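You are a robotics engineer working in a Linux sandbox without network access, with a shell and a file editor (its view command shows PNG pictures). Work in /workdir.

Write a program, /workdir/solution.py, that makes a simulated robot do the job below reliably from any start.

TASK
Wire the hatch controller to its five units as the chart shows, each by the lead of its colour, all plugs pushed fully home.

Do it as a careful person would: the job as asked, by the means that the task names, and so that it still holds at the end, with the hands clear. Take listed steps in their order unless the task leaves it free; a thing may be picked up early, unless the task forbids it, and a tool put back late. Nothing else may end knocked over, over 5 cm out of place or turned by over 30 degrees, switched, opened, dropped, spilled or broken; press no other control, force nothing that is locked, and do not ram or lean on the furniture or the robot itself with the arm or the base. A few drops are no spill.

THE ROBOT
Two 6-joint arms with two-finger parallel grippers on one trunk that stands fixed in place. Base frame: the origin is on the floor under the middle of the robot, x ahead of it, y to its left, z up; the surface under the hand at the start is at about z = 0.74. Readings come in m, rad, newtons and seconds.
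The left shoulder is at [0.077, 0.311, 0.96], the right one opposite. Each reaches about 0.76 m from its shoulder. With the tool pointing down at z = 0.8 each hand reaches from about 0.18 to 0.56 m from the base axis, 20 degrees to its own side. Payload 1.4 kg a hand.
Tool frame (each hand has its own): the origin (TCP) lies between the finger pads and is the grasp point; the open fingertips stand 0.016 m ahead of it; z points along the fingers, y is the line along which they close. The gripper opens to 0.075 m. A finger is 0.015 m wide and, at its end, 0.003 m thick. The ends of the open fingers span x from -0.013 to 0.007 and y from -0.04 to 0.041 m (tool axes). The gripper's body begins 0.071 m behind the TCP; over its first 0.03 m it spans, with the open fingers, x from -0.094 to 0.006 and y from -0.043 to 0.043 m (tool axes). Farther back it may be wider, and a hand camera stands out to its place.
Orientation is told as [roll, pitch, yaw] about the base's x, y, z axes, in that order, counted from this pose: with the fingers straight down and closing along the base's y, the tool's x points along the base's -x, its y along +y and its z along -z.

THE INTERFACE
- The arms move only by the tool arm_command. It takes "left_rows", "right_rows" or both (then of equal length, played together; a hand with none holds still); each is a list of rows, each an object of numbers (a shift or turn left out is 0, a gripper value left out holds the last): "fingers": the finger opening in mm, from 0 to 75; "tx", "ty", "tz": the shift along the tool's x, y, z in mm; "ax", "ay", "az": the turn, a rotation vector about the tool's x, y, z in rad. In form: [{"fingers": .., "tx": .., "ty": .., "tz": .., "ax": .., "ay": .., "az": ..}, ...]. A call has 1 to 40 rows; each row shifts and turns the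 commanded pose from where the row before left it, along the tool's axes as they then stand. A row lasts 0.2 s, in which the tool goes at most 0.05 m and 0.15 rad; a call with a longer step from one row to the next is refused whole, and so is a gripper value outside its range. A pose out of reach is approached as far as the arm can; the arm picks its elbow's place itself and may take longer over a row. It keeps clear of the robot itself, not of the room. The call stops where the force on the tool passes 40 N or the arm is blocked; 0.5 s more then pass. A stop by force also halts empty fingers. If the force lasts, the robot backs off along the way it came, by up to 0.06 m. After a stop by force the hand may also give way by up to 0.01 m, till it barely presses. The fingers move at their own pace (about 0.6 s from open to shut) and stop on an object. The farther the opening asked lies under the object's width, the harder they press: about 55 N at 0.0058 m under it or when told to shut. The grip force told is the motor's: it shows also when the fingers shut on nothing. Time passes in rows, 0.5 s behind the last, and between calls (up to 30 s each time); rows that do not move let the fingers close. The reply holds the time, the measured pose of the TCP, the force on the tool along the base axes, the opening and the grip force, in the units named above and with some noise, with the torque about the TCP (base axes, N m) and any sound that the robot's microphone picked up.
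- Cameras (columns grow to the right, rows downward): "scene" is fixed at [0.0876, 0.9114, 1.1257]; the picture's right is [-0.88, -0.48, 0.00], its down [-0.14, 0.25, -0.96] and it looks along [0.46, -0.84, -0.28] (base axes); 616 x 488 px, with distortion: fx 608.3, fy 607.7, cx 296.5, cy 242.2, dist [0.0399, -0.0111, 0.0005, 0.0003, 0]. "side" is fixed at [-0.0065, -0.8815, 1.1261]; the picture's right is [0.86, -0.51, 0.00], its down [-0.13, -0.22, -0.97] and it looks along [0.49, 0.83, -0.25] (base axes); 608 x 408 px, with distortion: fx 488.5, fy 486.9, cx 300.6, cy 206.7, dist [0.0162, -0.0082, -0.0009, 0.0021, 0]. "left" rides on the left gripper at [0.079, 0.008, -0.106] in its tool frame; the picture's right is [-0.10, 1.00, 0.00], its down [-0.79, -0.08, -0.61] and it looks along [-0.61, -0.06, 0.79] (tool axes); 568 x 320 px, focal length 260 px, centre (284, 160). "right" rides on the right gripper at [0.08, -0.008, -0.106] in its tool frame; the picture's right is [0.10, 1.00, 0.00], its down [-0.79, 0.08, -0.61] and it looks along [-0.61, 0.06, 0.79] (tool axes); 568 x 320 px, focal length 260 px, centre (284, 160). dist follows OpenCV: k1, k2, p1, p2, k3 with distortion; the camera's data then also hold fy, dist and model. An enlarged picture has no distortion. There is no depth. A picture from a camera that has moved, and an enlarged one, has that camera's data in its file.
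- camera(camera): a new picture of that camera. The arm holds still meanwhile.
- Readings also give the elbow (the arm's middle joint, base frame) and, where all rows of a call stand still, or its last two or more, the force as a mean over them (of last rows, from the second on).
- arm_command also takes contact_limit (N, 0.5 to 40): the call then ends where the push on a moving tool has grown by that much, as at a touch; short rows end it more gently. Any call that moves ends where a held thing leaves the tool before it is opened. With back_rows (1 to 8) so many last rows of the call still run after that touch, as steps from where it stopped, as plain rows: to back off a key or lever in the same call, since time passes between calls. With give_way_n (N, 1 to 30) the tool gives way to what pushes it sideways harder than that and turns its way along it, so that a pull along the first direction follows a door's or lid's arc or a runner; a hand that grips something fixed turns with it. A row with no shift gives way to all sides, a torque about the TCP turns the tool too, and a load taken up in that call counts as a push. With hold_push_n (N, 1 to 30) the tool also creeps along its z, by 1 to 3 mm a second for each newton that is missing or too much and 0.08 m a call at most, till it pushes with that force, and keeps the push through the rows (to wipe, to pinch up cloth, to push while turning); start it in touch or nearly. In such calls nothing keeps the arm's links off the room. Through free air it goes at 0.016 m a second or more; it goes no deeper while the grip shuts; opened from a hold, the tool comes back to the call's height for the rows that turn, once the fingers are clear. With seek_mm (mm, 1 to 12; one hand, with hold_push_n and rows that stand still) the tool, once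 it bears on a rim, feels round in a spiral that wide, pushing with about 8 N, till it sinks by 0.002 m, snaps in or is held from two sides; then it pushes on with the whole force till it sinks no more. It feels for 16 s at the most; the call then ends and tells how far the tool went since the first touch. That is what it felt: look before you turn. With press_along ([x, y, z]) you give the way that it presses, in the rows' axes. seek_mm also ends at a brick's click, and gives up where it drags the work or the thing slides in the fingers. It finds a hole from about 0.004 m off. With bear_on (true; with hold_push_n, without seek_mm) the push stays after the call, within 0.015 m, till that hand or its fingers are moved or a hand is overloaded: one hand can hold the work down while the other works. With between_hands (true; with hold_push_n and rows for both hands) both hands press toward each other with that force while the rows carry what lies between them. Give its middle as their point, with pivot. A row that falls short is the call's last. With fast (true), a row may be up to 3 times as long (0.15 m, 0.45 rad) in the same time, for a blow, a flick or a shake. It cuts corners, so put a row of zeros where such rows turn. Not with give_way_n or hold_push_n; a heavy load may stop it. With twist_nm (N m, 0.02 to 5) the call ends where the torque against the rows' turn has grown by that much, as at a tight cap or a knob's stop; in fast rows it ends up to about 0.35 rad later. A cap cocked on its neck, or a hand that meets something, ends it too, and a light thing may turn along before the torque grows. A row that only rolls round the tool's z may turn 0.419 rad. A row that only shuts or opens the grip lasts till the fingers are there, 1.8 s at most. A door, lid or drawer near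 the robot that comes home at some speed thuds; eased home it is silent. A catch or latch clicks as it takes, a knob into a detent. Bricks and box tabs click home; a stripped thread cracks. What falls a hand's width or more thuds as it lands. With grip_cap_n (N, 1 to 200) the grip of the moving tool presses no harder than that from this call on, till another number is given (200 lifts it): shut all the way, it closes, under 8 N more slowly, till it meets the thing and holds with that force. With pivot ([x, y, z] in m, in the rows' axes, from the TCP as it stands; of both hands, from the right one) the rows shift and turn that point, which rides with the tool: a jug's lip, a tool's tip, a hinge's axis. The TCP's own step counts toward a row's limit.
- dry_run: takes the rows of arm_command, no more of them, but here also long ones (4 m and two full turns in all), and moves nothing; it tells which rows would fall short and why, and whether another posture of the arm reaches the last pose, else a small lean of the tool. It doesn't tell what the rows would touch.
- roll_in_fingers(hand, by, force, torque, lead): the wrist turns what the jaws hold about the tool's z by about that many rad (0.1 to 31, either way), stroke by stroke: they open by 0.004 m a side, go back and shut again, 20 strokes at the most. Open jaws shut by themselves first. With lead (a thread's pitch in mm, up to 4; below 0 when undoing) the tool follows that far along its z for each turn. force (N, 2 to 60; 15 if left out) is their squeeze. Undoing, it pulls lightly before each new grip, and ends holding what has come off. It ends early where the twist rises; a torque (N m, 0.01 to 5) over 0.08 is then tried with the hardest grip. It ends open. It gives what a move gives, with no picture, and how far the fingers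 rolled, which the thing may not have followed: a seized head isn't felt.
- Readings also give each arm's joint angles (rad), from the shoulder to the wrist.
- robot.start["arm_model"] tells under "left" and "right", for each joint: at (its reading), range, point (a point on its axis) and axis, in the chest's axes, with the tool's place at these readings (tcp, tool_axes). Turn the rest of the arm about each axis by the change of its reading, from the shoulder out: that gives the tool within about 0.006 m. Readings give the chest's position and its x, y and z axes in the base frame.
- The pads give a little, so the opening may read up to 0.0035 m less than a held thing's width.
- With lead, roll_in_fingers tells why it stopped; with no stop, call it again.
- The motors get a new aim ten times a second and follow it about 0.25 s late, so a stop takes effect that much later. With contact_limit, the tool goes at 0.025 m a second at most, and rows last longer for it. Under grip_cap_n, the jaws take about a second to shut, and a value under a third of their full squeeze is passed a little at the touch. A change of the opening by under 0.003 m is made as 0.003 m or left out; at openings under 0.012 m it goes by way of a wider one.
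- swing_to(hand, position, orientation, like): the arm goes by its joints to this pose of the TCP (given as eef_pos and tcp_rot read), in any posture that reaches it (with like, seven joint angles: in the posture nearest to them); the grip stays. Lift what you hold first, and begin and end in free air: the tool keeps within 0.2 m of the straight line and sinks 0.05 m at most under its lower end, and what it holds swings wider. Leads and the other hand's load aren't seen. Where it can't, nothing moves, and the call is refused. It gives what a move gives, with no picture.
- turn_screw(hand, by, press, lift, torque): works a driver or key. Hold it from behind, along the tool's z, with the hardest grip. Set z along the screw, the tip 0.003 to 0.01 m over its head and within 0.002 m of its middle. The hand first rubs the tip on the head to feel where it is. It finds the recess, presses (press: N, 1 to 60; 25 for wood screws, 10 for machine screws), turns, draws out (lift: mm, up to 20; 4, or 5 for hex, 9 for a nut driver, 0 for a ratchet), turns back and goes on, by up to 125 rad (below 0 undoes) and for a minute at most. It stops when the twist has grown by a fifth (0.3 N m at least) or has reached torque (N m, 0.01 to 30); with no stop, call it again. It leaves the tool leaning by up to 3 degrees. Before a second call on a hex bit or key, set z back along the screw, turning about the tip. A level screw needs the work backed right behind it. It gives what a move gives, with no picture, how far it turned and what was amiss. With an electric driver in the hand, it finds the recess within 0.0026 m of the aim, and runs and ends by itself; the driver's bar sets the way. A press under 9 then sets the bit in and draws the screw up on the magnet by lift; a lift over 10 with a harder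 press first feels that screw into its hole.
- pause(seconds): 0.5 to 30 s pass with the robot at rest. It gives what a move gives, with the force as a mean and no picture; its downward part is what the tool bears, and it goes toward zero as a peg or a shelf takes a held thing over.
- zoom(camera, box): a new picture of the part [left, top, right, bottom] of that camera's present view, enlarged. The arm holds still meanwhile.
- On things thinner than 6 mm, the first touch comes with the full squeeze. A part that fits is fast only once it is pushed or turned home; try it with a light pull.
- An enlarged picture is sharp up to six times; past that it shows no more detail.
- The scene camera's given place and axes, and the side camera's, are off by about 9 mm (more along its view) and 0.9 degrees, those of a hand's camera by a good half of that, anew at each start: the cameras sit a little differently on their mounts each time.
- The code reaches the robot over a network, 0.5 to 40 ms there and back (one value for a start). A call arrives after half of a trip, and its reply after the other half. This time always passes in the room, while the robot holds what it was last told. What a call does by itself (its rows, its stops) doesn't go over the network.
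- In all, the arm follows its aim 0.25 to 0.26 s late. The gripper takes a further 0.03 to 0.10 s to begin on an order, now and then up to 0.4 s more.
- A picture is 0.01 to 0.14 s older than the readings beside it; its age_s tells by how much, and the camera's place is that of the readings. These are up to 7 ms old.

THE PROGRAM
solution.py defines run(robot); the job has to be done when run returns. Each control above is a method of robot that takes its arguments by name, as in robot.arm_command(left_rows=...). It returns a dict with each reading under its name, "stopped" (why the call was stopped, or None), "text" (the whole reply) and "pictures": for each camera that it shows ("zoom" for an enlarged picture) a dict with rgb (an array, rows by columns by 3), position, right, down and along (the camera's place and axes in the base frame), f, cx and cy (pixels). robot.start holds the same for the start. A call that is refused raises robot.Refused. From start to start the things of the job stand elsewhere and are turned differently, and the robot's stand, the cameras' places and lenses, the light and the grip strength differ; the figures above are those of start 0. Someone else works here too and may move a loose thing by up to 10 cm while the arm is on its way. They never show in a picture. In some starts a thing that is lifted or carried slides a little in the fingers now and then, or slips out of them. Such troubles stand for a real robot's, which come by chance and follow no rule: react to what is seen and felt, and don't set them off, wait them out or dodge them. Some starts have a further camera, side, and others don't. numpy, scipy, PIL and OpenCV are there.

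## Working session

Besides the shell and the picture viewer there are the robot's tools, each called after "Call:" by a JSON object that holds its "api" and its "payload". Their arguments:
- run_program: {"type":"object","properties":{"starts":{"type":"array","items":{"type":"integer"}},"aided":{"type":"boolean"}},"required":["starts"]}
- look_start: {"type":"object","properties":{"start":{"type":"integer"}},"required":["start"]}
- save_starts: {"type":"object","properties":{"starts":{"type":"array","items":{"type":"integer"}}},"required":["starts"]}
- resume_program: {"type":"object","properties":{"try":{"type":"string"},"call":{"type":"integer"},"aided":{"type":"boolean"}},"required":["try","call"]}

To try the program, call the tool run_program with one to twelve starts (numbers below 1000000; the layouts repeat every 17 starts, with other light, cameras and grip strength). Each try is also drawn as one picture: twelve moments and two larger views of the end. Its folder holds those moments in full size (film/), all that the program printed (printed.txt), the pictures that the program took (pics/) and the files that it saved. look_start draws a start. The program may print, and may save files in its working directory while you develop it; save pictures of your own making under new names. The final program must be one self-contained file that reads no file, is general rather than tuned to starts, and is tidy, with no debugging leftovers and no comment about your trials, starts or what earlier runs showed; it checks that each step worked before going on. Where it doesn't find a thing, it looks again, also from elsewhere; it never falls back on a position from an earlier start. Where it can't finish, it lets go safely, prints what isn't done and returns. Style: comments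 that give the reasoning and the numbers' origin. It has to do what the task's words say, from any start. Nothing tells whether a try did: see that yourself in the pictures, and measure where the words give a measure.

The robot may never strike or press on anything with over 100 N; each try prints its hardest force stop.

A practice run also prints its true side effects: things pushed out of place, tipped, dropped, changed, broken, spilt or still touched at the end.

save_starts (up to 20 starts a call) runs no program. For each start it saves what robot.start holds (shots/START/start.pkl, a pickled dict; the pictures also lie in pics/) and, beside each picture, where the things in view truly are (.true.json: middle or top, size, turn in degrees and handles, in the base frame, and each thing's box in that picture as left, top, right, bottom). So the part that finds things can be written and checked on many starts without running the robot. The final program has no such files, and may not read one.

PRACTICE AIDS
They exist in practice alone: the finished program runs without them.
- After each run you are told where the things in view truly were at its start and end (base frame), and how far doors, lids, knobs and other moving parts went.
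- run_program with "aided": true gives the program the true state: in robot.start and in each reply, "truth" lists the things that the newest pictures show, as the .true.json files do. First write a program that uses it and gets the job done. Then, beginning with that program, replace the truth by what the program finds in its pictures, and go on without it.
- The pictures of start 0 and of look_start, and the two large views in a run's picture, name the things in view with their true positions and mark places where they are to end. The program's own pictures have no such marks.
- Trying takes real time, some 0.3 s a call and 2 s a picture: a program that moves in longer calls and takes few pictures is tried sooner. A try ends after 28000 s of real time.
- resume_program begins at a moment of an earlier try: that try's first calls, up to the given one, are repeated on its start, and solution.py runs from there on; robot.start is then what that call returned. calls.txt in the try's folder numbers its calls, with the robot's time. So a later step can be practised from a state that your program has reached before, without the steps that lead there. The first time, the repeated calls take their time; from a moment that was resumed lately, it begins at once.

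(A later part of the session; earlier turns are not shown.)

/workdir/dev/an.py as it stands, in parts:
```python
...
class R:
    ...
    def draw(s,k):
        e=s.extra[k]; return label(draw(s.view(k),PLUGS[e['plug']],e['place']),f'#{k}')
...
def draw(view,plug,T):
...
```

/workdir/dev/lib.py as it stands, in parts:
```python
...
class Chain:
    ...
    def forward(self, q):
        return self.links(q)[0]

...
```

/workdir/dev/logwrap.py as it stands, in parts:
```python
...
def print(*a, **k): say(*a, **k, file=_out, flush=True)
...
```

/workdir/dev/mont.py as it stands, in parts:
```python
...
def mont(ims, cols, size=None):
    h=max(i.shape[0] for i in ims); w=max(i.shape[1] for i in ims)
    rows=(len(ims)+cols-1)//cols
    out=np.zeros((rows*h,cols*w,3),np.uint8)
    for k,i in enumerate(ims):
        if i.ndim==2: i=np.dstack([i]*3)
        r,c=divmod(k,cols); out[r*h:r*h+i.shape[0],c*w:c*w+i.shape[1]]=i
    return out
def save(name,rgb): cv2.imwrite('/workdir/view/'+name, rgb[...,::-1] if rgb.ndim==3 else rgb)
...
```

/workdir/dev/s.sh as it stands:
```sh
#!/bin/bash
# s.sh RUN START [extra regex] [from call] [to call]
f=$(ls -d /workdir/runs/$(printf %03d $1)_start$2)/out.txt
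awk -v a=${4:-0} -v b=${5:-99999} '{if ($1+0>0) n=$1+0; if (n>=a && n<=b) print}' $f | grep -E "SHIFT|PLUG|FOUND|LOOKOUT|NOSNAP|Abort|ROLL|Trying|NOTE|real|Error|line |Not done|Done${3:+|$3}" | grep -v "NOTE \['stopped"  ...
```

```bash
cd /workdir; cat parts/40_plugs*; cat dev/an.py
```

```text
# ---------------------------------------------------------------- plugs
# A plug's frame: the origin in the middle of the grip's front face, x along the nose, z up.

class Plug:
    """The shape of a lead's two plugs. Sizes are given in mm, as measured in close-ups."""

    def __init__(self, colour, section, nose_section, nose):
        grip, edge, boot = 28.0, 1.5, 10.0   # the grip's length and edge radius, the boot's length
        self.colour, self.round = colour, len(section) == 1
        self.width, self.height = section[0] * MM, section[-1] * MM
        self.nose, self.grip, self.boot = nose * MM, grip * MM, boot * MM
        self.middle = np.array([-self.grip / 2, 0, 0])
        angles = (np.arange(32) + 0.5) * 2 * np.pi / 32
        circle = np.c_[np.cos(angles), np.sin(angles)]
        rings = []
        for bend in np.linspace(0, np.pi / 2, 4):
            across, back = edge * np.cos(bend), edge * (1 - np.sin(bend))
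            if self.round:   # a sharp front edge and a rounded rear one
                ring = circle * (section[0] / 2 - edge + across)
                rings += [(0, ring), (back - grip, ring)]
            else:
                ring = np.sign(circle) * (np.array(section) / 2 - edge) + circle * across
                rings += [(-back, ring), (back - grip, ring)]
        cone = [(-grip, circle * 7.7 / 2), (-grip - boot, circle * 5.6 / 2)]
        pin = [(x, (circle if self.round else np.sign(circle)) * nose_section / 2) for x in (0, nose)]
        self.parts = [np.vstack([np.c_[np.full(32, x), ring] for x, ring in part]) * MM
                      for part in (rings, cone, pin)]


PLUGS = {p.colour: p for p in (
    Plug("white", (13,), (5.5,), 10), Plug("red", (13,), (5.5,), 10), Plug("green", (12,), (3.5,), 14),
    Plug("blue", (17, 10), (12, 4.5), 9), Plug("yellow", (17, 14), (11.8, 7.8), 13))}


def tint(rgb, colour):
    """How much of a lead's colour pixels hold. It is 0 for grey, except for the white lead."""
    r, g, b = np.moveaxis(rgb, -1, 0)
    if colour == "red":
        return r - 1.35 * g + 0.35 * b - np.maximum(b - g, 0)
    if colour == "green":
        return g - np.maximum(r, b)
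    if colour == "blue":
        return b - np.maximum(r, g)
    if colour == "yellow":
        return np.minimum(r, g) - b
    return np.minimum(np.minimum(r, g), b)


def purity(rgb, colour):
    """0 for grey to 1 for a coloured lead, in light or shade. 15 keeps the grain of dark parts out."""
    return np.clip(tint(rgb, colour) / (rgb.max(axis=-1) + 15) / 0.3 - 0.33, 0, 1)


class View:
    """A shot with its camera's pose, freed of its colour cast, and what is hidden in it."""

    def __init__(self, shot, camera, hidden, table):
        self.shot, self.camera, self.hidden, self.table = shot, camera, hidden, table
        cast = np.median((shot.rgb[::4, ::4] + 1.0) / (shot.grey[::4, ::4, None] + 1), axis=(0, 1))
        self.rgb = blur((shot.rgb / np.clip(cast, 0.85, 1.15)).astype(np.float32), 0.7)

    def pixels(self, points):
        return self.shot.pixels(carry(inverse(self.camera), points))

    def scale(self, point):
        """Pixels per mm at a point."""
        return self.shot.f * MM / np.maximum(carry(inverse(self.camera), point)[..., 2], 0.03)

    def pick(self, image, pixels):
        columns, rows = np.moveaxis(np.clip(np.round(pixels), 0, self.shot.size - 1).astype(int), -1, 0)
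        return image[rows, columns]

    def clear(self, pixels):
        return self.shot.shows(pixels) & (self.pick(self.hidden, pixels) == 0)

    def at_height(self, pixels, height):
        """Where the rays through pixels come down to a height; far off for rays that don't."""
        rays = self.shot.rays(pixels) @ self.camera[:3, :3].T
        return self.camera[:3, 3] + rays * ((height - self.camera[2, 3]) / np.minimum(rays[..., 2:], -0.02))

    @cached_property
    def table_scale(self):
        pixels = np.stack(np.meshgrid(*map(np.arange, self.shot.size)), axis=-1)
        return self.scale(self.at_height(pixels, self.table)).astype(np.float32)

    @cached_property
    def leads(self):
        """For each lead the pixels of its colour. White is what stands out from the median over 60 mm."""
        scale = np.clip(np.median(self.table_scale), 0.5, 10)
        shrink = max(1, int(2 * scale))
        small, hidden = self.shot.grey[::shrink, ::shrink].astype(np.uint8), self.hidden[::shrink, ::shrink] > 0
        small[hidden] = 0 if hidden.all() else np.percentile(small[~hidden], 60)
        ground = cv2.resize(cv2.medianBlur(small, 2 * int(30 * scale / shrink) + 1), self.shot.size.tolist())
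        masks = {colour: purity(self.rgb, colour) > 0.5 for colour in PLUGS if colour != "white"}
        masks["white"] = tint(self.rgb, "white") > 1.12 * ground
        return {colour: mask & (self.hidden == 0) for colour, mask in masks.items()}


def outline(plug, place, view):
    """Points (plug frame) 0.7 mm apart on the outline of grip and boot, with normals in the picture."""
    scale = view.scale(place[:3, 3])
    projected = [view.pixels(carry(place, part)).astype(np.float32) for part in plug.parts]
    loops = [cv2.convexHull(p, returnPoints=False).ravel() for p in projected]
    loops = [np.r_[loop, loop[0]] for loop in loops]
    sides = [np.diff(p[loop], axis=0) for p, loop in zip(projected, loops)]
    outward = [s[:, ::-1] * (1, -1) / (norm(s)[:, None] + 1e-9) for s in sides]
    nose_in_front = carry(inverse(place), view.camera[:3, 3])[0] > 0
    points, normals = [], []
    for i in (0, 1):
        run = np.r_[0, np.cumsum(norm(sides[i]) + 1e-9)]
        at = np.linspace(0, run[-1], int(min(run[-1] / (0.7 * scale), 300)), endpoint=False)
        on = np.column_stack([np.interp(at, run, plug.parts[i][loops[i], k]) for k in range(3)])
        pixels = view.pixels(carry(place, on))
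        keep = on[:, 0] > -plug.grip - plug.boot + 0.3 * MM   # the cable goes on from the boot's end
        for k in [1 - i, 2][:1 + nose_in_front]:
            beyond = np.einsum("ijk,jk->ij", pixels[:, None] - projected[k][loops[k][:-1]], outward[k])
            keep &= beyond.max(axis=1) > 0.5 * scale
        points.append(on[keep])
        normals.append(outward[i][np.searchsorted(run, at, side="right") - 1][keep])
    return np.vstack(points), np.vstack(normals)


def find_edges(plug, place, view, reach):
    """Where the plug's colour ends, within reach mm of its expected outline.

    Gives outline points, their normals, the pixels found, and how many points were in view.
    """
    scale = view.scale(place[:3, 3])
    points, normals = outline(plug, place, view)
    pixels = view.pixels(carry(place, points))
    shown = view.clear(pixels) & view.clear(pixels + 3 * normals)
    points, normals, pixels = points[shown], normals[shown], pixels[shown]
    if not len(points):
        return points, normals, pixels, 0
    half = int(reach * scale) + 4
    steps = np.arange(-half, half + 1.0)
    colours = sample(view.rgb, pixels[:, None] + steps[:, None] * normals[:, None])
    level = tint(colours, plug.colour)
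    fall, border = -np.gradient(level, axis=1), np.zeros(level.shape, bool)
    if plug.colour == "white":   # its shaded side is no lighter than the table, only than its shadow
        border[:, 3:-3] = level[:, 1:-5] > 1.12 * level[:, 6:]
    else:
        inside = purity(colours, plug.colour) > 0.5
        border[:, 3:-3] = inside[:, 1:-5] & ~inside[:, 6:]
    merit = fall * border / (1 + (steps / half) ** 2)
    rows, best = np.arange(len(points)), np.clip(merit.argmax(axis=1), 1, 2 * half - 1)
    shift = peak_shift(fall[rows, best - 1], fall[rows, best], fall[rows, best + 1])
    found = merit[rows, best] > 1.0
    edges = pixels + (steps[best] + np.clip(shift, -1, 1))[:, None] * normals
    return points[found], normals[found], edges[found], len(points)


def fit_plug(plug, guess, views, doubt, reaches=(3, 2, 1, 0.6)):
    """Fit the plug's outline to its edges in the views.

    doubt holds the guess's standard deviations along and about the plug's own axes.
    Gives the pose, the share of the outline in view that agrees with it, and that part's count.
    """
    place, agree, shown = guess, 0, 0
    for reach in reaches:
        edges = [(view, *find_edges(plug, place, view, reach)) for view in views]
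        shown = sum(e[4] for e in edges)
        for _ in range(3):
            off = inverse(guess) @ place
            normal = np.diag(np.asarray(doubt) ** -2.0)
            slope, agree = normal @ np.r_[off[:3, 3], turn_vector(off[:3, :3])], 0
            for view, points, normals, found, _ in edges:
                if not len(points):
                    continue
                scale, relative = view.scale(place[:3, 3]), inverse(view.camera) @ place
                seen = carry(relative, points)
                miss = np.sum((view.shot.pixels(seen) - found) * normals, axis=1)
                by_seen = np.c_[normals, -np.sum(normals * seen[:, :2], axis=1) / seen[:, 2]]
                by_point = by_seen * view.shot.f / seen[:, 2:] @ relative[:3, :3]
                jac = np.c_[by_point, np.cross(points, by_point)]
                sigma = np.hypot(0.6, 0.12 * scale)
                weight = sigma ** -2 / (1 + (miss / max(sigma, 0.25 * reach * scale)) ** 2) ** 2
                normal += jac.T @ (jac * weight[:, None])
                slope += jac.T @ (miss * weight)
                agree += int(np.sum(np.abs(miss) < 2 * sigma))
            step = -np.linalg.solve(normal, slope)
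            place = place @ pose(step[:3], turn(step[3:]))
    return place, agree / max(shown, 1), agree


def thick_spots(view, plug):
    """Places on the table where the lead's colour is wider than a cable: maybe its plugs."""
    # Cables are at most 6 mm thick, grips at least 10 mm; a white one loses a third in the shade.
    least, scale = 3.4 if plug.colour == "white" else 4.2, view.table_scale
    radius = cv2.distanceTransform(view.leads[plug.colour].astype(np.uint8), cv2.DIST_L2, 0) / scale
    cores = ((radius - 0.3 / scale > least) & (scale > 0.5)).astype(np.uint8)
    count, labels, _, middles = cv2.connectedComponentsWithStats(cores)
    spots = []
    for label in range(1, count):
        core = labels == label
        if radius[core].max() < 18 and 8 < np.sum(scale[core] ** -2) < 1500:
            spots.append(view.at_height(middles[label], view.table + plug.height / 2))
    return spots


def match_plug(view, plug, spot):
    """The level poses near a spot whose outlines lie best on edges that fall outward, best first."""
    scale = view.scale(spot)   # the search works at one sample per mm
    if plug.colour == "white":
        signal = 2.5 * np.log(tint(view.rgb, "white") + 10)
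    else:
        signal = purity(view.rgb, plug.colour)
    half, slack = 45, 12
    middle = view.pixels(spot)
    places = middle + np.stack(np.meshgrid(*[np.arange(-half - slack, half + slack + 1)] * 2), -1) * scale
    patch = blur(sample(blur(signal, 0.5 * scale), places), 0.7)
    fall = -np.stack(np.gradient(patch)[::-1], axis=-1) * view.clear(places)[..., None]
    fall = (fall / (norm(fall)[..., None] + 0.08)).astype(np.float32)
    matches = []
    for yaw in np.arange(0, 360, 10) * DEG:
        place = level_pose(spot, yaw) @ pose(-plug.middle)
        points, normals = outline(plug, place, view)
        cells = np.round(half + (view.pixels(carry(place, points)) - middle) / scale)
        columns, rows = np.clip(cells, 0, 2 * half).astype(int).T
        pattern = np.zeros((2 * half + 1, 2 * half + 1, 2), np.float32)
        np.add.at(pattern, (rows, columns), normals / len(points))
        score = cv2.matchTemplate(fall, pattern, cv2.TM_CCORR)
        row, col = np.unravel_index(score.argmax(), score.shape)
        found = view.at_height(middle + (np.array([col, row]) - slack) * scale, spot[2])
        matches.append((float(score[row, col]), pose(found - spot) @ place))
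    peaks = [m for i, m in enumerate(matches) if m[0] >= max(matches[i - 1][0], matches[i - 35][0])]
    return sorted(peaks, key=lambda m: -m[0])


# Doubt of a lying plug's pose: free on the table, but only a cable under it can raise or tip it.
LYING = (20 * MM, 20 * MM, 2 * MM, 1.5 * DEG, 2 * DEG, 12 * DEG)
# From afar its size in the picture tells too little of its height, so it is taken to lie flat.
FLAT = (20 * MM, 20 * MM, 0.2 * MM, 0.5 * DEG, 0.5 * DEG, 12 * DEG)


def recognise(view, plug, spot, doubt):
    """The pose of a plug that lies near a spot and the share of its outline that agrees; or None, 0."""
    fits = [fit_plug(plug, guess, [view], doubt) for score, guess in match_plug(view, plug, spot)[:2] if score > 0.25]
    place, share, count = max(fits, key=lambda fit: fit[1] * fit[2], default=(None, 0, 0))
    trace("recognise", plug.colour, spot, [(round(f[1], 2), f[2]) for f in fits], view=view, plug=plug, place=place)
    return (place, share) if share > 0.55 and count > 50 else (None, 0)
import sys,time,os; sys.path.insert(0,'/workdir/dev')
from mont import *; import lib; from lib import *; from mont import run
lib.trace=lambda *a,**k:None
def six(T): return np.r_[T[:3, 3] / MM, turn_vector(T[:3, :3]) / DEG]
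lib.six=six; lib.truth=lambda *a:''; lib.checkpoint=lambda *a:None; lib.where=lambda *a:''; lib.show=lambda *a:''
np.set_printoptions(precision=2,suppress=True,linewidth=220)
class R:
    def __init__(s,n,st):
        s.dir=glob.glob(f'/workdir/runs/{n:03d}_*start{st}')[0]; s.start,s.log=pickle.load(open(s.dir+'/log.pkl','rb')); s.extra=pickle.load(open(s.dir+'/extra.pkl','rb'))
        s.ch={c:Chain(s.start,c) for c in SIDES}
    def shot(s,i):
        p=dict(list(s.log[i][2]['pictures'].values())[0]); p['rgb']=cv2.imdecode(p['rgb'],1); return Shot(p)
    def im(s,i,g=1.3): return np.ascontiguousarray((s.shot(i).rgb[::-1,::-1]*g).clip(0,255).astype(np.uint8))
    def view(s,k):
        e=s.extra[k]; return View(s.shot(e['call']),e['camera'],cv2.imdecode(e['hidden'],0),e['table'])
    def draw(s,k):
        e=s.extra[k]; return label(draw(s.view(k),PLUGS[e['plug']],e['place']),f'#{k}')
    def whole(s,a,b,cam=None): return [i for i in range(a,min(b,len(s.log))) if s.log[i][0]=='camera' and cam in (None,s.log[i][1]['camera'])]
    def T(s,i,c):
        o=s.log[i][2]; return pose(o[c+'_eef_pos'],Rotation.from_euler('xyz',o[c+'_tcp_rot']).as_matrix()@FINGERS_DOWN)
    def q(s,i,c): return np.array(s.log[i][2][c+'_joint angles'])[Chain.JOINTS]
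    def prev(s,i): return max(j for j in range(i) if 'left_eef_pos' in s.log[j][2])
    def truth(s,i,name):
        return [(np.array(t['centre']),round((t['yaw']+270)%360-180),t.get('tilt')) for t in s.log[i][2].get('truth',[]) if t['name']==name+' plug']
def rowsT(rows):
    T=np.eye(4); out=[]
    for r in rows: T=T@pose(np.array([r['tx'],r['ty'],r['tz']])*MM,turn(np.array([r['ax'],r['ay'],r['az']]))); out.append(T)
    return out
def label(im,t):
    im=np.ascontiguousarray(im); cv2.putText(im,t,(4,16),0,0.55,(0,255,255),1,cv2.LINE_AA); return im
def draw(view,plug,T):
    im=(view.shot.rgb*1.3).clip(0,255).astype(np.uint8)
    cs,_=cv2.findContours(view.hidden,cv2.RETR_LIST,cv2.CHAIN_APPROX_SIMPLE); cv2.drawContours(im,cs,-1,(150,0,150),1)
    if T is not None:
        p,n,e,_=find_edges(plug,T,view,0.6)
        for u in view.pixels(carry(T,outline(plug,T,view)[0])): cv2.circle(im,tuple(int(a) for a in np.round(u*16)),10,(0,255,255),-1,shift=4)
        for u in e: cv2.circle(im,tuple(int(a) for a in np.round(u*16)),10,(255,0,255),-1,shift=4)
        u=view.pixels(carry(T,[plug.nose,0,0])); cv2.circle(im,tuple(int(a) for a in u),2,(255,255,0),-1)
    return im[::-1,::-1]
```

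```bash
cd /workdir; dev/s.sh 13 0
```

```text
 80 45 FOUND blue (d103 u-33 7°)0.99 (d95 u24 4°)1.00 T[d106 u-23 z5 6°] T[d100 u35 z5 3°] 
 80 45 SHIFT blue right (d95 u24 4°) -> (d90 u95 0°) 0.007 fwd t10 b14 
 111 67 FOUND blue (d102 u-33 12°)0.99 (d89 u96 -6°)0.99 T[d105 u-22 z5 10°] T[d96 u107 z5 -8°] 
 111 67 PLUG port 4 blue right (d102 u-33 12°) 
 199 119 FOUND white (d126 u-251 16°)0.99 (d107 u-195 18°)0.94 T[d122 u-242 z6 15°] T[d105 u-186 z6 16°] 
 199 119 PLUG LAMP white left (d126 u-251 16°) 
 254 151 FOUND white (d101 u-196 -8°)0.97 T[d7 u-286 z38 0°] T[d99 u-186 z7 -11°] 
 254 151 PLUG port 3 white left (d101 u-196 -8°) 
 304 185 FOUND green (d119 u260 16°)1.00 (d134 u202 16°)1.00 T[d140 u212 z6 15°] T[d127 u270 z6 15°] 
 304 185 SHIFT green right (d134 u202 16°) -> (d105 u-234 59°) 0.016 fwd t41 b14 
 337 212 FOUND green (d106 u-231 74°)0.96 (d131 u199 -95°)1.00 T[d102 u-224 z6 71°] T[d139 u211 z6 -97°] 
 337 212 PLUG SENSOR green left (d106 u-231 74°) 
 386 246 FOUND green (d137 u129 -97°)0.98 T[d8 u-208 z38 0°] T[d143 u142 z7 -98°] 
 386 246 PLUG port 2 green left (d137 u129 -97°) 
 435 283 FOUND blue (d89 u97 -7°)0.99 T[d18 u51 z38 0°] T[d95 u106 z5 -9°] 
 435 283 PLUG READER blue right (d89 u97 -7°) 
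 485 316 FOUND yellow (d-129 u-436 176°)1.00 (d-123 u-377 175°)0.83 T[d-138 u-420 z7 174°] T[d-131 u-361 z7 174°] 
 485 316 SHIFT yellow left (d-129 u-436 176°) -> (d105 u140 80°) 0.073 back t28 b14 
 516 354 LOOKOUT left (0.45, 0.42, 0.95, -12, 5) 
 522 357 LOOKOUT left (0.28, 0.1, 0.96, -10, 0) 
 531 365 LOOKOUT right (0.45, 0.42, 0.95, -12, 5) 
 538 367 LOOKOUT right (0.28, 0.1, 0.96, -10, 0) 
 547 375 LOOKOUT left (0.46, 0.49, 0.92, -55, 5) 
 554 377 LOOKOUT left (0.26, 0.14, 0.9, -30, -15) 
 562 385 LOOKOUT right (0.46, 0.49, 0.92, -55, 5) 
 569 387 LOOKOUT right (0.26, 0.14, 0.9, -30, -15) 
 577 395 LOOKOUT left (0.3, 0.5, 0.96, 30, 0) 
 583 398 LOOKOUT left (0.28, 0.3, 0.96, 0, 0) 
 592 404 LOOKOUT right (0.3, 0.5, 0.96, 30, 0) 
 599 406 LOOKOUT right (0.28, 0.3, 0.96, 0, 0) 
 608 413 FOUND yellow (d105 u-283 86°)0.95 
 608 413 SHIFT yellow left (d105 u-283 86°) -> (d105 u125 0°) 0.011 fwd t20 b14 
 640 438 FOUND yellow (d148 u135 123°)0.71 (d108 u118 -11°)0.58 T[d158 u150 z12 89°] T[d116 u133 z10 -174°] 
 640 438 PLUG SCREEN yellow right (d148 u135 123°) 
 ! the yellow plug isn't where it seemed to be.
 658 449 LOOKOUT right (0.45, 0.42, 0.95, -12, 5) 
 666 452 LOOKOUT right (0.28, 0.1, 0.96, -10, 0) 
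 674 460 LOOKOUT left (0.45, 0.42, 0.95, -12, 5) 
 680 462 LOOKOUT left (0.28, 0.1, 0.96, -10, 0) 
 688 470 LOOKOUT right (0.46, 0.49, 0.92, -55, 5) 
 694 472 LOOKOUT right (0.26, 0.14, 0.9, -30, -15) 
 702 480 LOOKOUT left (0.46, 0.49, 0.92, -55, 5) 
 708 482 LOOKOUT left (0.26, 0.14, 0.9, -30, -15) 
 716 490 LOOKOUT right (0.3, 0.5, 0.96, 30, 0) 
 723 492 LOOKOUT right (0.28, 0.3, 0.96, 0, 0) 
 732 499 LOOKOUT left (0.3, 0.5, 0.96, 30, 0) 
 738 501 LOOKOUT left (0.28, 0.3, 0.96, 0, 0) 
 746 507 FOUND yellow (d114 u121 -9°)0.83 
 746 507 PLUG SCREEN yellow right (d114 u121 -9°) 
 795 540 FOUND yellow (d148 u135 123°)0.80 T[d158 u150 z12 89°] T[d19 u192 z37 -180°] 
 795 540 PLUG port 5 yellow right (d148 u135 123°) 
 ! the yellow plug isn't where it seemed to be.
 834 572 FOUND yellow (d147 u135 123°)0.80 T[d158 u150 z12 89°] T[d19 u193 z37 -180°] 
 834 572 PLUG port 5 yellow right (d147 u135 123°) 
 ! the fingers get no clean hold of the yellow plug.
 872 592 FOUND yellow (d169 u113 118°)1.00 (d148 u135 123°)0.81 T[d158 u150 z12 89°] T[d19 u193 z37 -180°] 
 872 592 SHIFT yellow right (d169 u113 118°) -> (d105 u80 20°) 0.004 fwd t10 b14 
 ! the yellow plug isn't where it seemed to be.
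 895 607 FOUND yellow (d147 u136 122°)0.74 T[d158 u150 z12 89°] T[d19 u193 z37 -180°] 
 895 607 PLUG port 5 yellow right (d147 u136 122°) 
 ! the fingers get no clean hold of the yellow plug.
 933 627 FOUND yellow (d162 u123 121°)1.00 (d147 u136 122°)0.76 T[d158 u150 z12 89°] T[d19 u193 z37 -180°] 
 933 627 PLUG port 5 yellow right (d162 u123 121°) 
 ! the fingers get no clean hold of the yellow plug.
 973 652 FOUND yellow (d148 u124 113°)1.00 T[d151 u149 z12 -77°] T[d19 u193 z37 -180°] 
 973 652 SHIFT yellow right (d148 u124 113°) -> (d105 u80 20°) 0.004 fwd t10 b14 
 ! the fingers get no clean hold of the yellow plug.
 File "solution.py", line 1794, in run
 File "solution.py", line 1750, in run
 File "solution.py", line 1737, in attempt
 File "solution.py", line 1726, in wire
 File "solution.py", line 1810, in checkpoint
 if _tries[name] > MAX_TRIES: raise Abort(name)
<run_path>.Abort: port 5
real 2011 cpu 64
```

```bash
cd /workdir; dev/s.sh 13 0 "close|hold|down|width|held|enter|seated" 608 840; dev/s.sh 13 15 "" 440
```

```text
 608 413 FOUND yellow (d105 u-283 86°)0.95 
 608 413 SHIFT yellow left (d105 u-283 86°) -> (d105 u125 0°) 0.011 fwd t20 b14 
 612 418 close yellow 0.87 121 [ 3.37 2.86 -0.76 -0.02 4.71 -6.19] #65
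 612 418 hold fwd t20 b9 {5: 0.0, 9: 0.0, 14: 0.09, 19: 0.14, 23: 0.14} 
 616 420 close yellow 0.90 123 [-0.61 -0.62 0.66 0.57 2.08 0.18] #66
 617 422 down [ 0.01 4.21 -0.69] 
 618 423 width -0.80 
 640 438 FOUND yellow (d148 u135 123°)0.71 (d108 u118 -11°)0.58 T[d158 u150 z12 89°] T[d116 u133 z10 -174°] 
 640 438 PLUG SCREEN yellow right (d148 u135 123°) 
 644 444 close yellow 0.28 36 [ 7.59 12.6 -3.53 -1.54 -0.95 12.48] #70
 ! the yellow plug isn't where it seemed to be.
 658 449 LOOKOUT right (0.45, 0.42, 0.95, -12, 5) 
 666 452 LOOKOUT right (0.28, 0.1, 0.96, -10, 0) 
 674 460 LOOKOUT left (0.45, 0.42, 0.95, -12, 5) 
 680 462 LOOKOUT left (0.28, 0.1, 0.96, -10, 0) 
 688 470 LOOKOUT right (0.46, 0.49, 0.92, -55, 5) 
 694 472 LOOKOUT right (0.26, 0.14, 0.9, -30, -15) 
 702 480 LOOKOUT left (0.46, 0.49, 0.92, -55, 5) 
 708 482 LOOKOUT left (0.26, 0.14, 0.9, -30, -15) 
 716 490 LOOKOUT right (0.3, 0.5, 0.96, 30, 0) 
 723 492 LOOKOUT right (0.28, 0.3, 0.96, 0, 0) 
 732 499 LOOKOUT left (0.3, 0.5, 0.96, 30, 0) 
 738 501 LOOKOUT left (0.28, 0.3, 0.96, 0, 0) 
 746 507 FOUND yellow (d114 u121 -9°)0.83 
 746 507 PLUG SCREEN yellow right (d114 u121 -9°) 
 750 511 close yellow 0.44 58 [-3.95 2.67 4.77 -1.17 -0.37 15.14] #79
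 750 511 hold fwd t35 b16 {14: 0.0, 16: 0.0, 19: 0.0, 22: 0.0} 
 754 513 close yellow 1.00 113 [-0.23 -0.08 -0.4 0.17 0.3 -0.27] #81
 755 516 down [-0.74 -0.57 -1.57] 
 756 516 width -0.80 
 762 521 held yellow [-0.99 -0.37 0.92 0.13 -2.21 -0.57] 0.80 86 16.20 #82
 775 529 enter SCREEN [0. 0.] [-1.9 1.36 0.31] [2.98 0.05 0.1 ] [ 7.6 -0.27 0.06] 
 782 536 seated SCREEN [ 0.12 -0.19 -0.34 0.83 -0.68 -0.03] 1.00 129 #83
 795 540 FOUND yellow (d148 u135 123°)0.80 T[d158 u150 z12 89°] T[d19 u192 z37 -180°] 
 795 540 PLUG port 5 yellow right (d148 u135 123°) 
 799 546 close yellow 0.55 73 [ 9. 6.85 -0.96 -1.78 -3.21 -1.62] #85
 799 546 hold fwd t35 b22 {14: 0.25, 16: 0.23, 19: 0.21, 22: 0.14} 
 803 547 close yellow 0.40 47 [ 3.09 -0.22 -2.82 -0.11 -1.55 3.51] #87
 807 549 close yellow 0.59 80 [-1.23 0.43 -2.5 -2.17 -1.03 0.34] #90
 807 549 hold fwd t35 b22 {14: 0.27, 16: 0.23, 19: 0.2, 22: 0.11} 
 811 551 close yellow 0.51 61 [ 4.84 1.11 -3.14 -2.56 -2.7 4.33] #93
 815 552 close yellow 0.68 88 [ 0.67 0.3 -5.39 -1.25 -1.44 -0.14] #95
 815 552 hold fwd t35 b16 {14: 0.02, 16: 0.0, 19: 0.0, 22: 0.0} 
 820 565 close yellow 0.00 0 [ 0. 0. 0. -0. -0. -0.] #98
 ! the yellow plug isn't where it seemed to be.
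 834 572 FOUND yellow (d147 u135 123°)0.80 T[d158 u150 z12 89°] T[d19 u193 z37 -180°] 
 834 572 PLUG port 5 yellow right (d147 u135 123°) 
 838 577 close yellow 0.14 17 [ 8.76 2.76 -0.14 -1.09 0.26 0.75] #101
 838 577 hold fwd t35 b22 {14: 0.34, 16: 0.32, 19: 0.27, 22: 0.2} 
 448 304 FOUND yellow (d-124 u-350 160°)0.98 (d-144 u-406 160°)0.86 
 448 304 SHIFT yellow left (d-144 u-406 160°) -> (d90 u-84 29°) 0.065 back t10 b14 
 ! the fingers get no clean hold of the yellow plug.
 463 313 LOOKOUT right (0.45, 0.42, 0.95, -12, 5) 
 469 316 LOOKOUT right (0.28, 0.1, 0.96, -10, 0) 
 477 324 LOOKOUT left (0.45, 0.42, 0.95, -12, 5) 
 486 330 FOUND yellow (d-154 u-403 161°)1.00 (d-123 u-350 160°)0.96 
 486 330 SHIFT yellow left (d-154 u-403 161°) -> (d105 u95 80°) 0.077 back t28 b14 
 517 367 LOOKOUT right (0.45, 0.42, 0.95, -12, 5) 
 524 370 LOOKOUT right (0.28, 0.1, 0.96, -10, 0) 
 533 378 FOUND yellow (d103 u-302 71°)0.93 (d122 u92 121°)0.69 
 533 378 SHIFT yellow right (d122 u92 121°) -> (d105 u185 -59°) 0.003 fwd t10 b14 
 ! the yellow plug isn't where it seemed to be.
 551 388 LOOKOUT right (0.45, 0.42, 0.95, -12, 5) 
 557 392 LOOKOUT right (0.28, 0.1, 0.96, -10, 0) 
 565 399 LOOKOUT left (0.45, 0.42, 0.95, -12, 5) 
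 571 402 LOOKOUT left (0.28, 0.1, 0.96, -10, 0) 
 579 410 LOOKOUT right (0.46, 0.49, 0.92, -55, 5) 
 585 412 LOOKOUT right (0.26, 0.14, 0.9, -30, -15) 
 593 420 LOOKOUT left (0.46, 0.49, 0.92, -55, 5) 
 599 422 LOOKOUT left (0.26, 0.14, 0.9, -30, -15) 
 607 430 LOOKOUT right (0.3, 0.5, 0.96, 30, 0) 
 613 432 LOOKOUT right (0.28, 0.3, 0.96, 0, 0) 
 621 438 LOOKOUT left (0.3, 0.5, 0.96, 30, 0) 
 627 441 LOOKOUT left (0.28, 0.3, 0.96, 0, 0) 
 635 447 FOUND yellow (d103 u-302 71°)0.94 
 635 447 PLUG SCREEN yellow right (d103 u-302 71°) 
 669 477 NOSNAP 24 -3.93 
 691 488 FOUND yellow (d161 u128 166°)0.96 T[d168 u136 z10 69°] T[d16 u187 z37 -180°] 
 691 488 SHIFT yellow right (d161 u128 166°) -> (d105 u-84 119°) 0.052 back t10 b14 
 ! the fingers get no clean hold of the yellow plug.
 708 497 FOUND yellow (d152 u134 -19°)1.00 (d161 u128 166°)0.95 T[d168 u136 z10 69°] T[d16 u187 z37 -180°] 
 708 497 SHIFT yellow right (d152 u134 -19°) -> (d105 u-84 40°) 0.019 fwd t10 b14 
 ! the fingers get no clean hold of the yellow plug.
 725 505 FOUND yellow (d150 u136 160°)1.00 (d161 u128 166°)0.96 T[d168 u136 z10 69°] T[d16 u187 z37 -180°] 
 725 505 SHIFT yellow right (d150 u136 160°) -> (d90 u-99 -19°) 0.055 back t0 b14 
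 ! the fingers get no clean hold of the yellow plug.
 770 533 FOUND yellow (d165 u125 167°)0.93 T[d171 u133 z10 27°] T[d16 u187 z37 -180°] 
 770 533 SHIFT yellow right (d165 u125 167°) -> (d105 u-84 119°) 0.052 back t10 b14 
 ! the fingers get no clean hold of the yellow plug.
 817 563 FOUND yellow (d158 u113 160°)1.00 T[d164 u121 z10 24°] T[d16 u187 z38 -180°] 
 817 563 SHIFT yellow right (d158 u113 160°) -> (d105 u-84 119°) 0.052 back t10 b14 
 ! the fingers get no clean hold of the yellow plug.
 864 593 FOUND yellow (d159 u112 163°)1.00 T[d165 u120 z10 68°] T[d16 u187 z38 -180°] 
 864 593 SHIFT yellow right (d159 u112 163°) -> (d105 u-84 119°) 0.052 back t10 b14 
 ! the yellow plug isn't where it seemed to be.
 File "solution.py", line 1794, in run
 File "solution.py", line 1750, in run
 File "solution.py", line 1737, in attempt
 File "solution.py", line 1726, in wire
 File "solution.py", line 1810, in checkpoint
 if _tries[name] > MAX_TRIES: raise Abort(name)
<run_path>.Abort: port 5
real 1813 cpu 49
```

```bash
cd /workdir; dev/py <<'EOF'
r=R(13,0)
ims=[r.draw(k) for k in (70,79,81,85,90,95)]
r2=R(13,15)
ks=[k for k,e in enumerate(r2.extra) if e['kind']=='close' and e['call']>533]
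print(ks)
ims+=[r2.draw(k) for k in ks[:6]]
save('a.png',mont(ims,3))
for t in r.log[795][2]['truth']:
    if 'yellow' in t['name']: print(t)
EOF
```

```text
[58, 62, 63, 67, 70, 74, 77, 80, 81, 82, 85, 87, 88, 89, 90, 92, 95, 97, 100, 101, 102, 103, 104, 106]
{'name': 'yellow lead', 'centre': [0.357, -0.208, 0.752], 'corners': [[0.286, -0.144, 0.743], [0.273, -0.191, 0.744], [0.415, -0.269, 0.751], [0.468, -0.18, 0.777]], 'top_z': 0.777}
{'name': 'yellow plug', 'centre': [0.351, -0.141, 0.752], 'size': [0.017, 0.014, 0.051], 'yaw': -1.0, 'tilt': 87, 'foot_top_z': [0.741, 0.762]}
{'name': 'yellow plug', 'centre': [0.491, -0.18, 0.777], 'size': [0.017, 0.014, 0.051], 'yaw': 90.0, 'tilt': 92, 'foot_top_z': [0.77, 0.785]}
```

View /workdir/view/a.png

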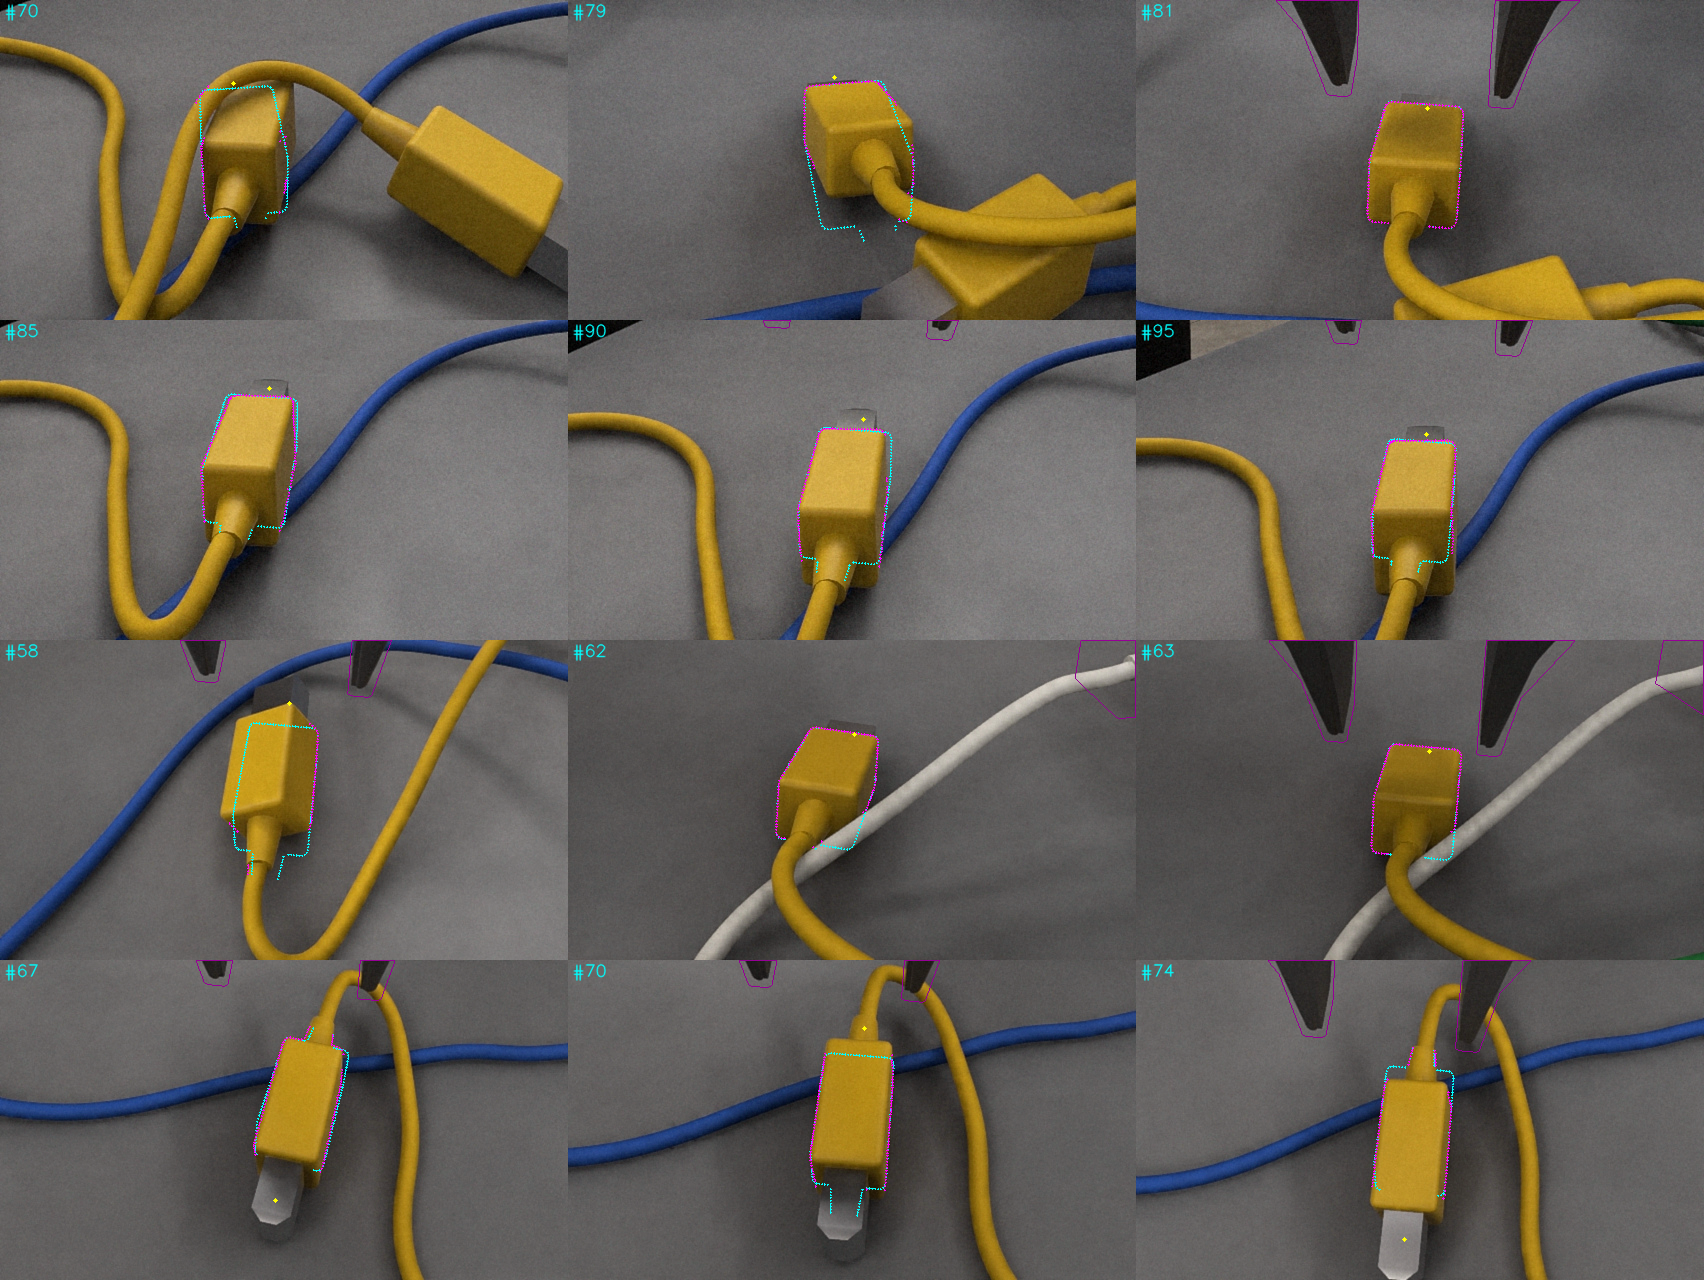

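```bash
cd /workdir
dev/s.sh 13 1 | grep -v LOOKOUT; dev/s.sh 13 11 | grep -v LOOKOUT
```

```text
 86 50 FOUND blue (d64 u-93 -4°)1.00 (d68 u-33 -4°)1.00 T[d58 u-101 z5 -4°] T[d60 u-41 z5 -4°] 
 86 50 SHIFT blue left (d68 u-33 -4°) -> (d90 u95 0°) 0.007 fwd t10 b14 
 117 71 FOUND blue (d63 u-90 26°)1.00 (d89 u95 -17°)1.00 T[d56 u-96 z5 27°] T[d79 u87 z5 -17°] 
 117 71 PLUG port 4 blue left (d63 u-90 26°) 
 174 103 FOUND white (d43 u-279 -4°)0.97 (d39 u-339 -4°)0.99 T[d36 u-346 z6 -4°] T[d39 u-285 z6 -4°] 
 174 103 PLUG LAMP white left (d39 u-339 -4°) 
 231 133 FOUND white (d43 u-279 0°)0.98 T[d9 u-306 z38 1°] T[d40 u-284 z7 0°] 
 ! the white plug lies where no hand can take it.
 249 133 FOUND white (d43 u-279 0°)0.98 T[d9 u-305 z38 1°] T[d40 u-284 z7 0°] 
 ! the white plug lies where no hand can take it.
 267 133 FOUND white (d43 u-279 0°)0.98 T[d9 u-305 z38 1°] T[d40 u-284 z7 0°] 
 ! the white plug lies where no hand can take it.
 286 133 FOUND white (d43 u-279 0°)0.98 T[d9 u-305 z38 1°] T[d40 u-284 z7 0°] 
 ! the white plug lies where no hand can take it.
 305 133 FOUND white (d43 u-279 0°)0.98 T[d9 u-305 z38 1°] T[d40 u-283 z7 0°] 
 ! the white plug lies where no hand can take it.
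 323 133 FOUND white (d43 u-279 0°)0.98 T[d9 u-305 z38 1°] T[d40 u-283 z7 0°] 
 ! the white plug lies where no hand can take it.
 File "solution.py", line 1794, in run
 File "solution.py", line 1750, in run
 File "solution.py", line 1737, in attempt
 File "solution.py", line 1726, in wire
 File "solution.py", line 1810, in checkpoint
 if _tries[name] > MAX_TRIES: raise Abort(name)
<run_path>.Abort: port 3
real 493 cpu 22
 80 47 FOUND blue (d50 u18 -8°)0.99 (d61 u77 -9°)0.99 T[d52 u9 z5 -7°] T[d61 u67 z5 -9°] 
 80 47 PLUG port 4 blue right (d50 u18 -8°) 
 134 80 FOUND white (d44 u-188 0°)0.91 (d48 u-125 -4°)0.85 T[d51 u-197 z6 0°] T[d53 u-134 z6 -3°] 
 134 80 PLUG LAMP white left (d44 u-188 0°) 
 186 112 FOUND white (d47 u-126 -29°)0.90 T[d20 u-307 z38 0°] T[d51 u-133 z7 -29°] 
 186 112 PLUG port 3 white left (d47 u-126 -29°) 
 236 145 FOUND green (d201 u206 2°)1.00 (d205 u144 0°)1.00 T[d202 u143 z7 4°] T[d196 u204 z6 4°] 
 ! the green plug lies where no hand can take it.
 248 145 FOUND green (d201 u206 2°)1.00 (d205 u144 0°)1.00 T[d203 u143 z7 4°] T[d196 u204 z6 4°] 
 ! the green plug lies where no hand can take it.
 260 145 FOUND green (d201 u206 2°)0.99 (d205 u144 0°)0.99 T[d203 u143 z7 4°] T[d196 u204 z6 4°] 
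 ! the green plug lies where no hand can take it.
 272 145 FOUND green (d201 u206 2°)1.00 (d205 u144 0°)1.00 T[d203 u143 z7 4°] T[d197 u204 z6 4°] 
 ! the green plug lies where no hand can take it.
 284 145 FOUND green (d201 u206 2°)0.99 (d205 u144 0°)1.00 T[d203 u143 z7 4°] T[d197 u204 z6 4°] 
 ! the green plug lies where no hand can take it.
 296 145 FOUND green (d201 u206 2°)0.99 (d205 u144 0°)1.00 T[d203 u143 z7 4°] T[d197 u204 z6 4°] 
 ! the green plug lies where no hand can take it.
 File "solution.py", line 1794, in run
 File "solution.py", line 1750, in run
 File "solution.py", line 1737, in attempt
 File "solution.py", line 1726, in wire
 File "solution.py", line 1810, in checkpoint
 if _tries[name] > MAX_TRIES: raise Abort(name)
<run_path>.Abort: SENSOR
real 526 cpu 22
```

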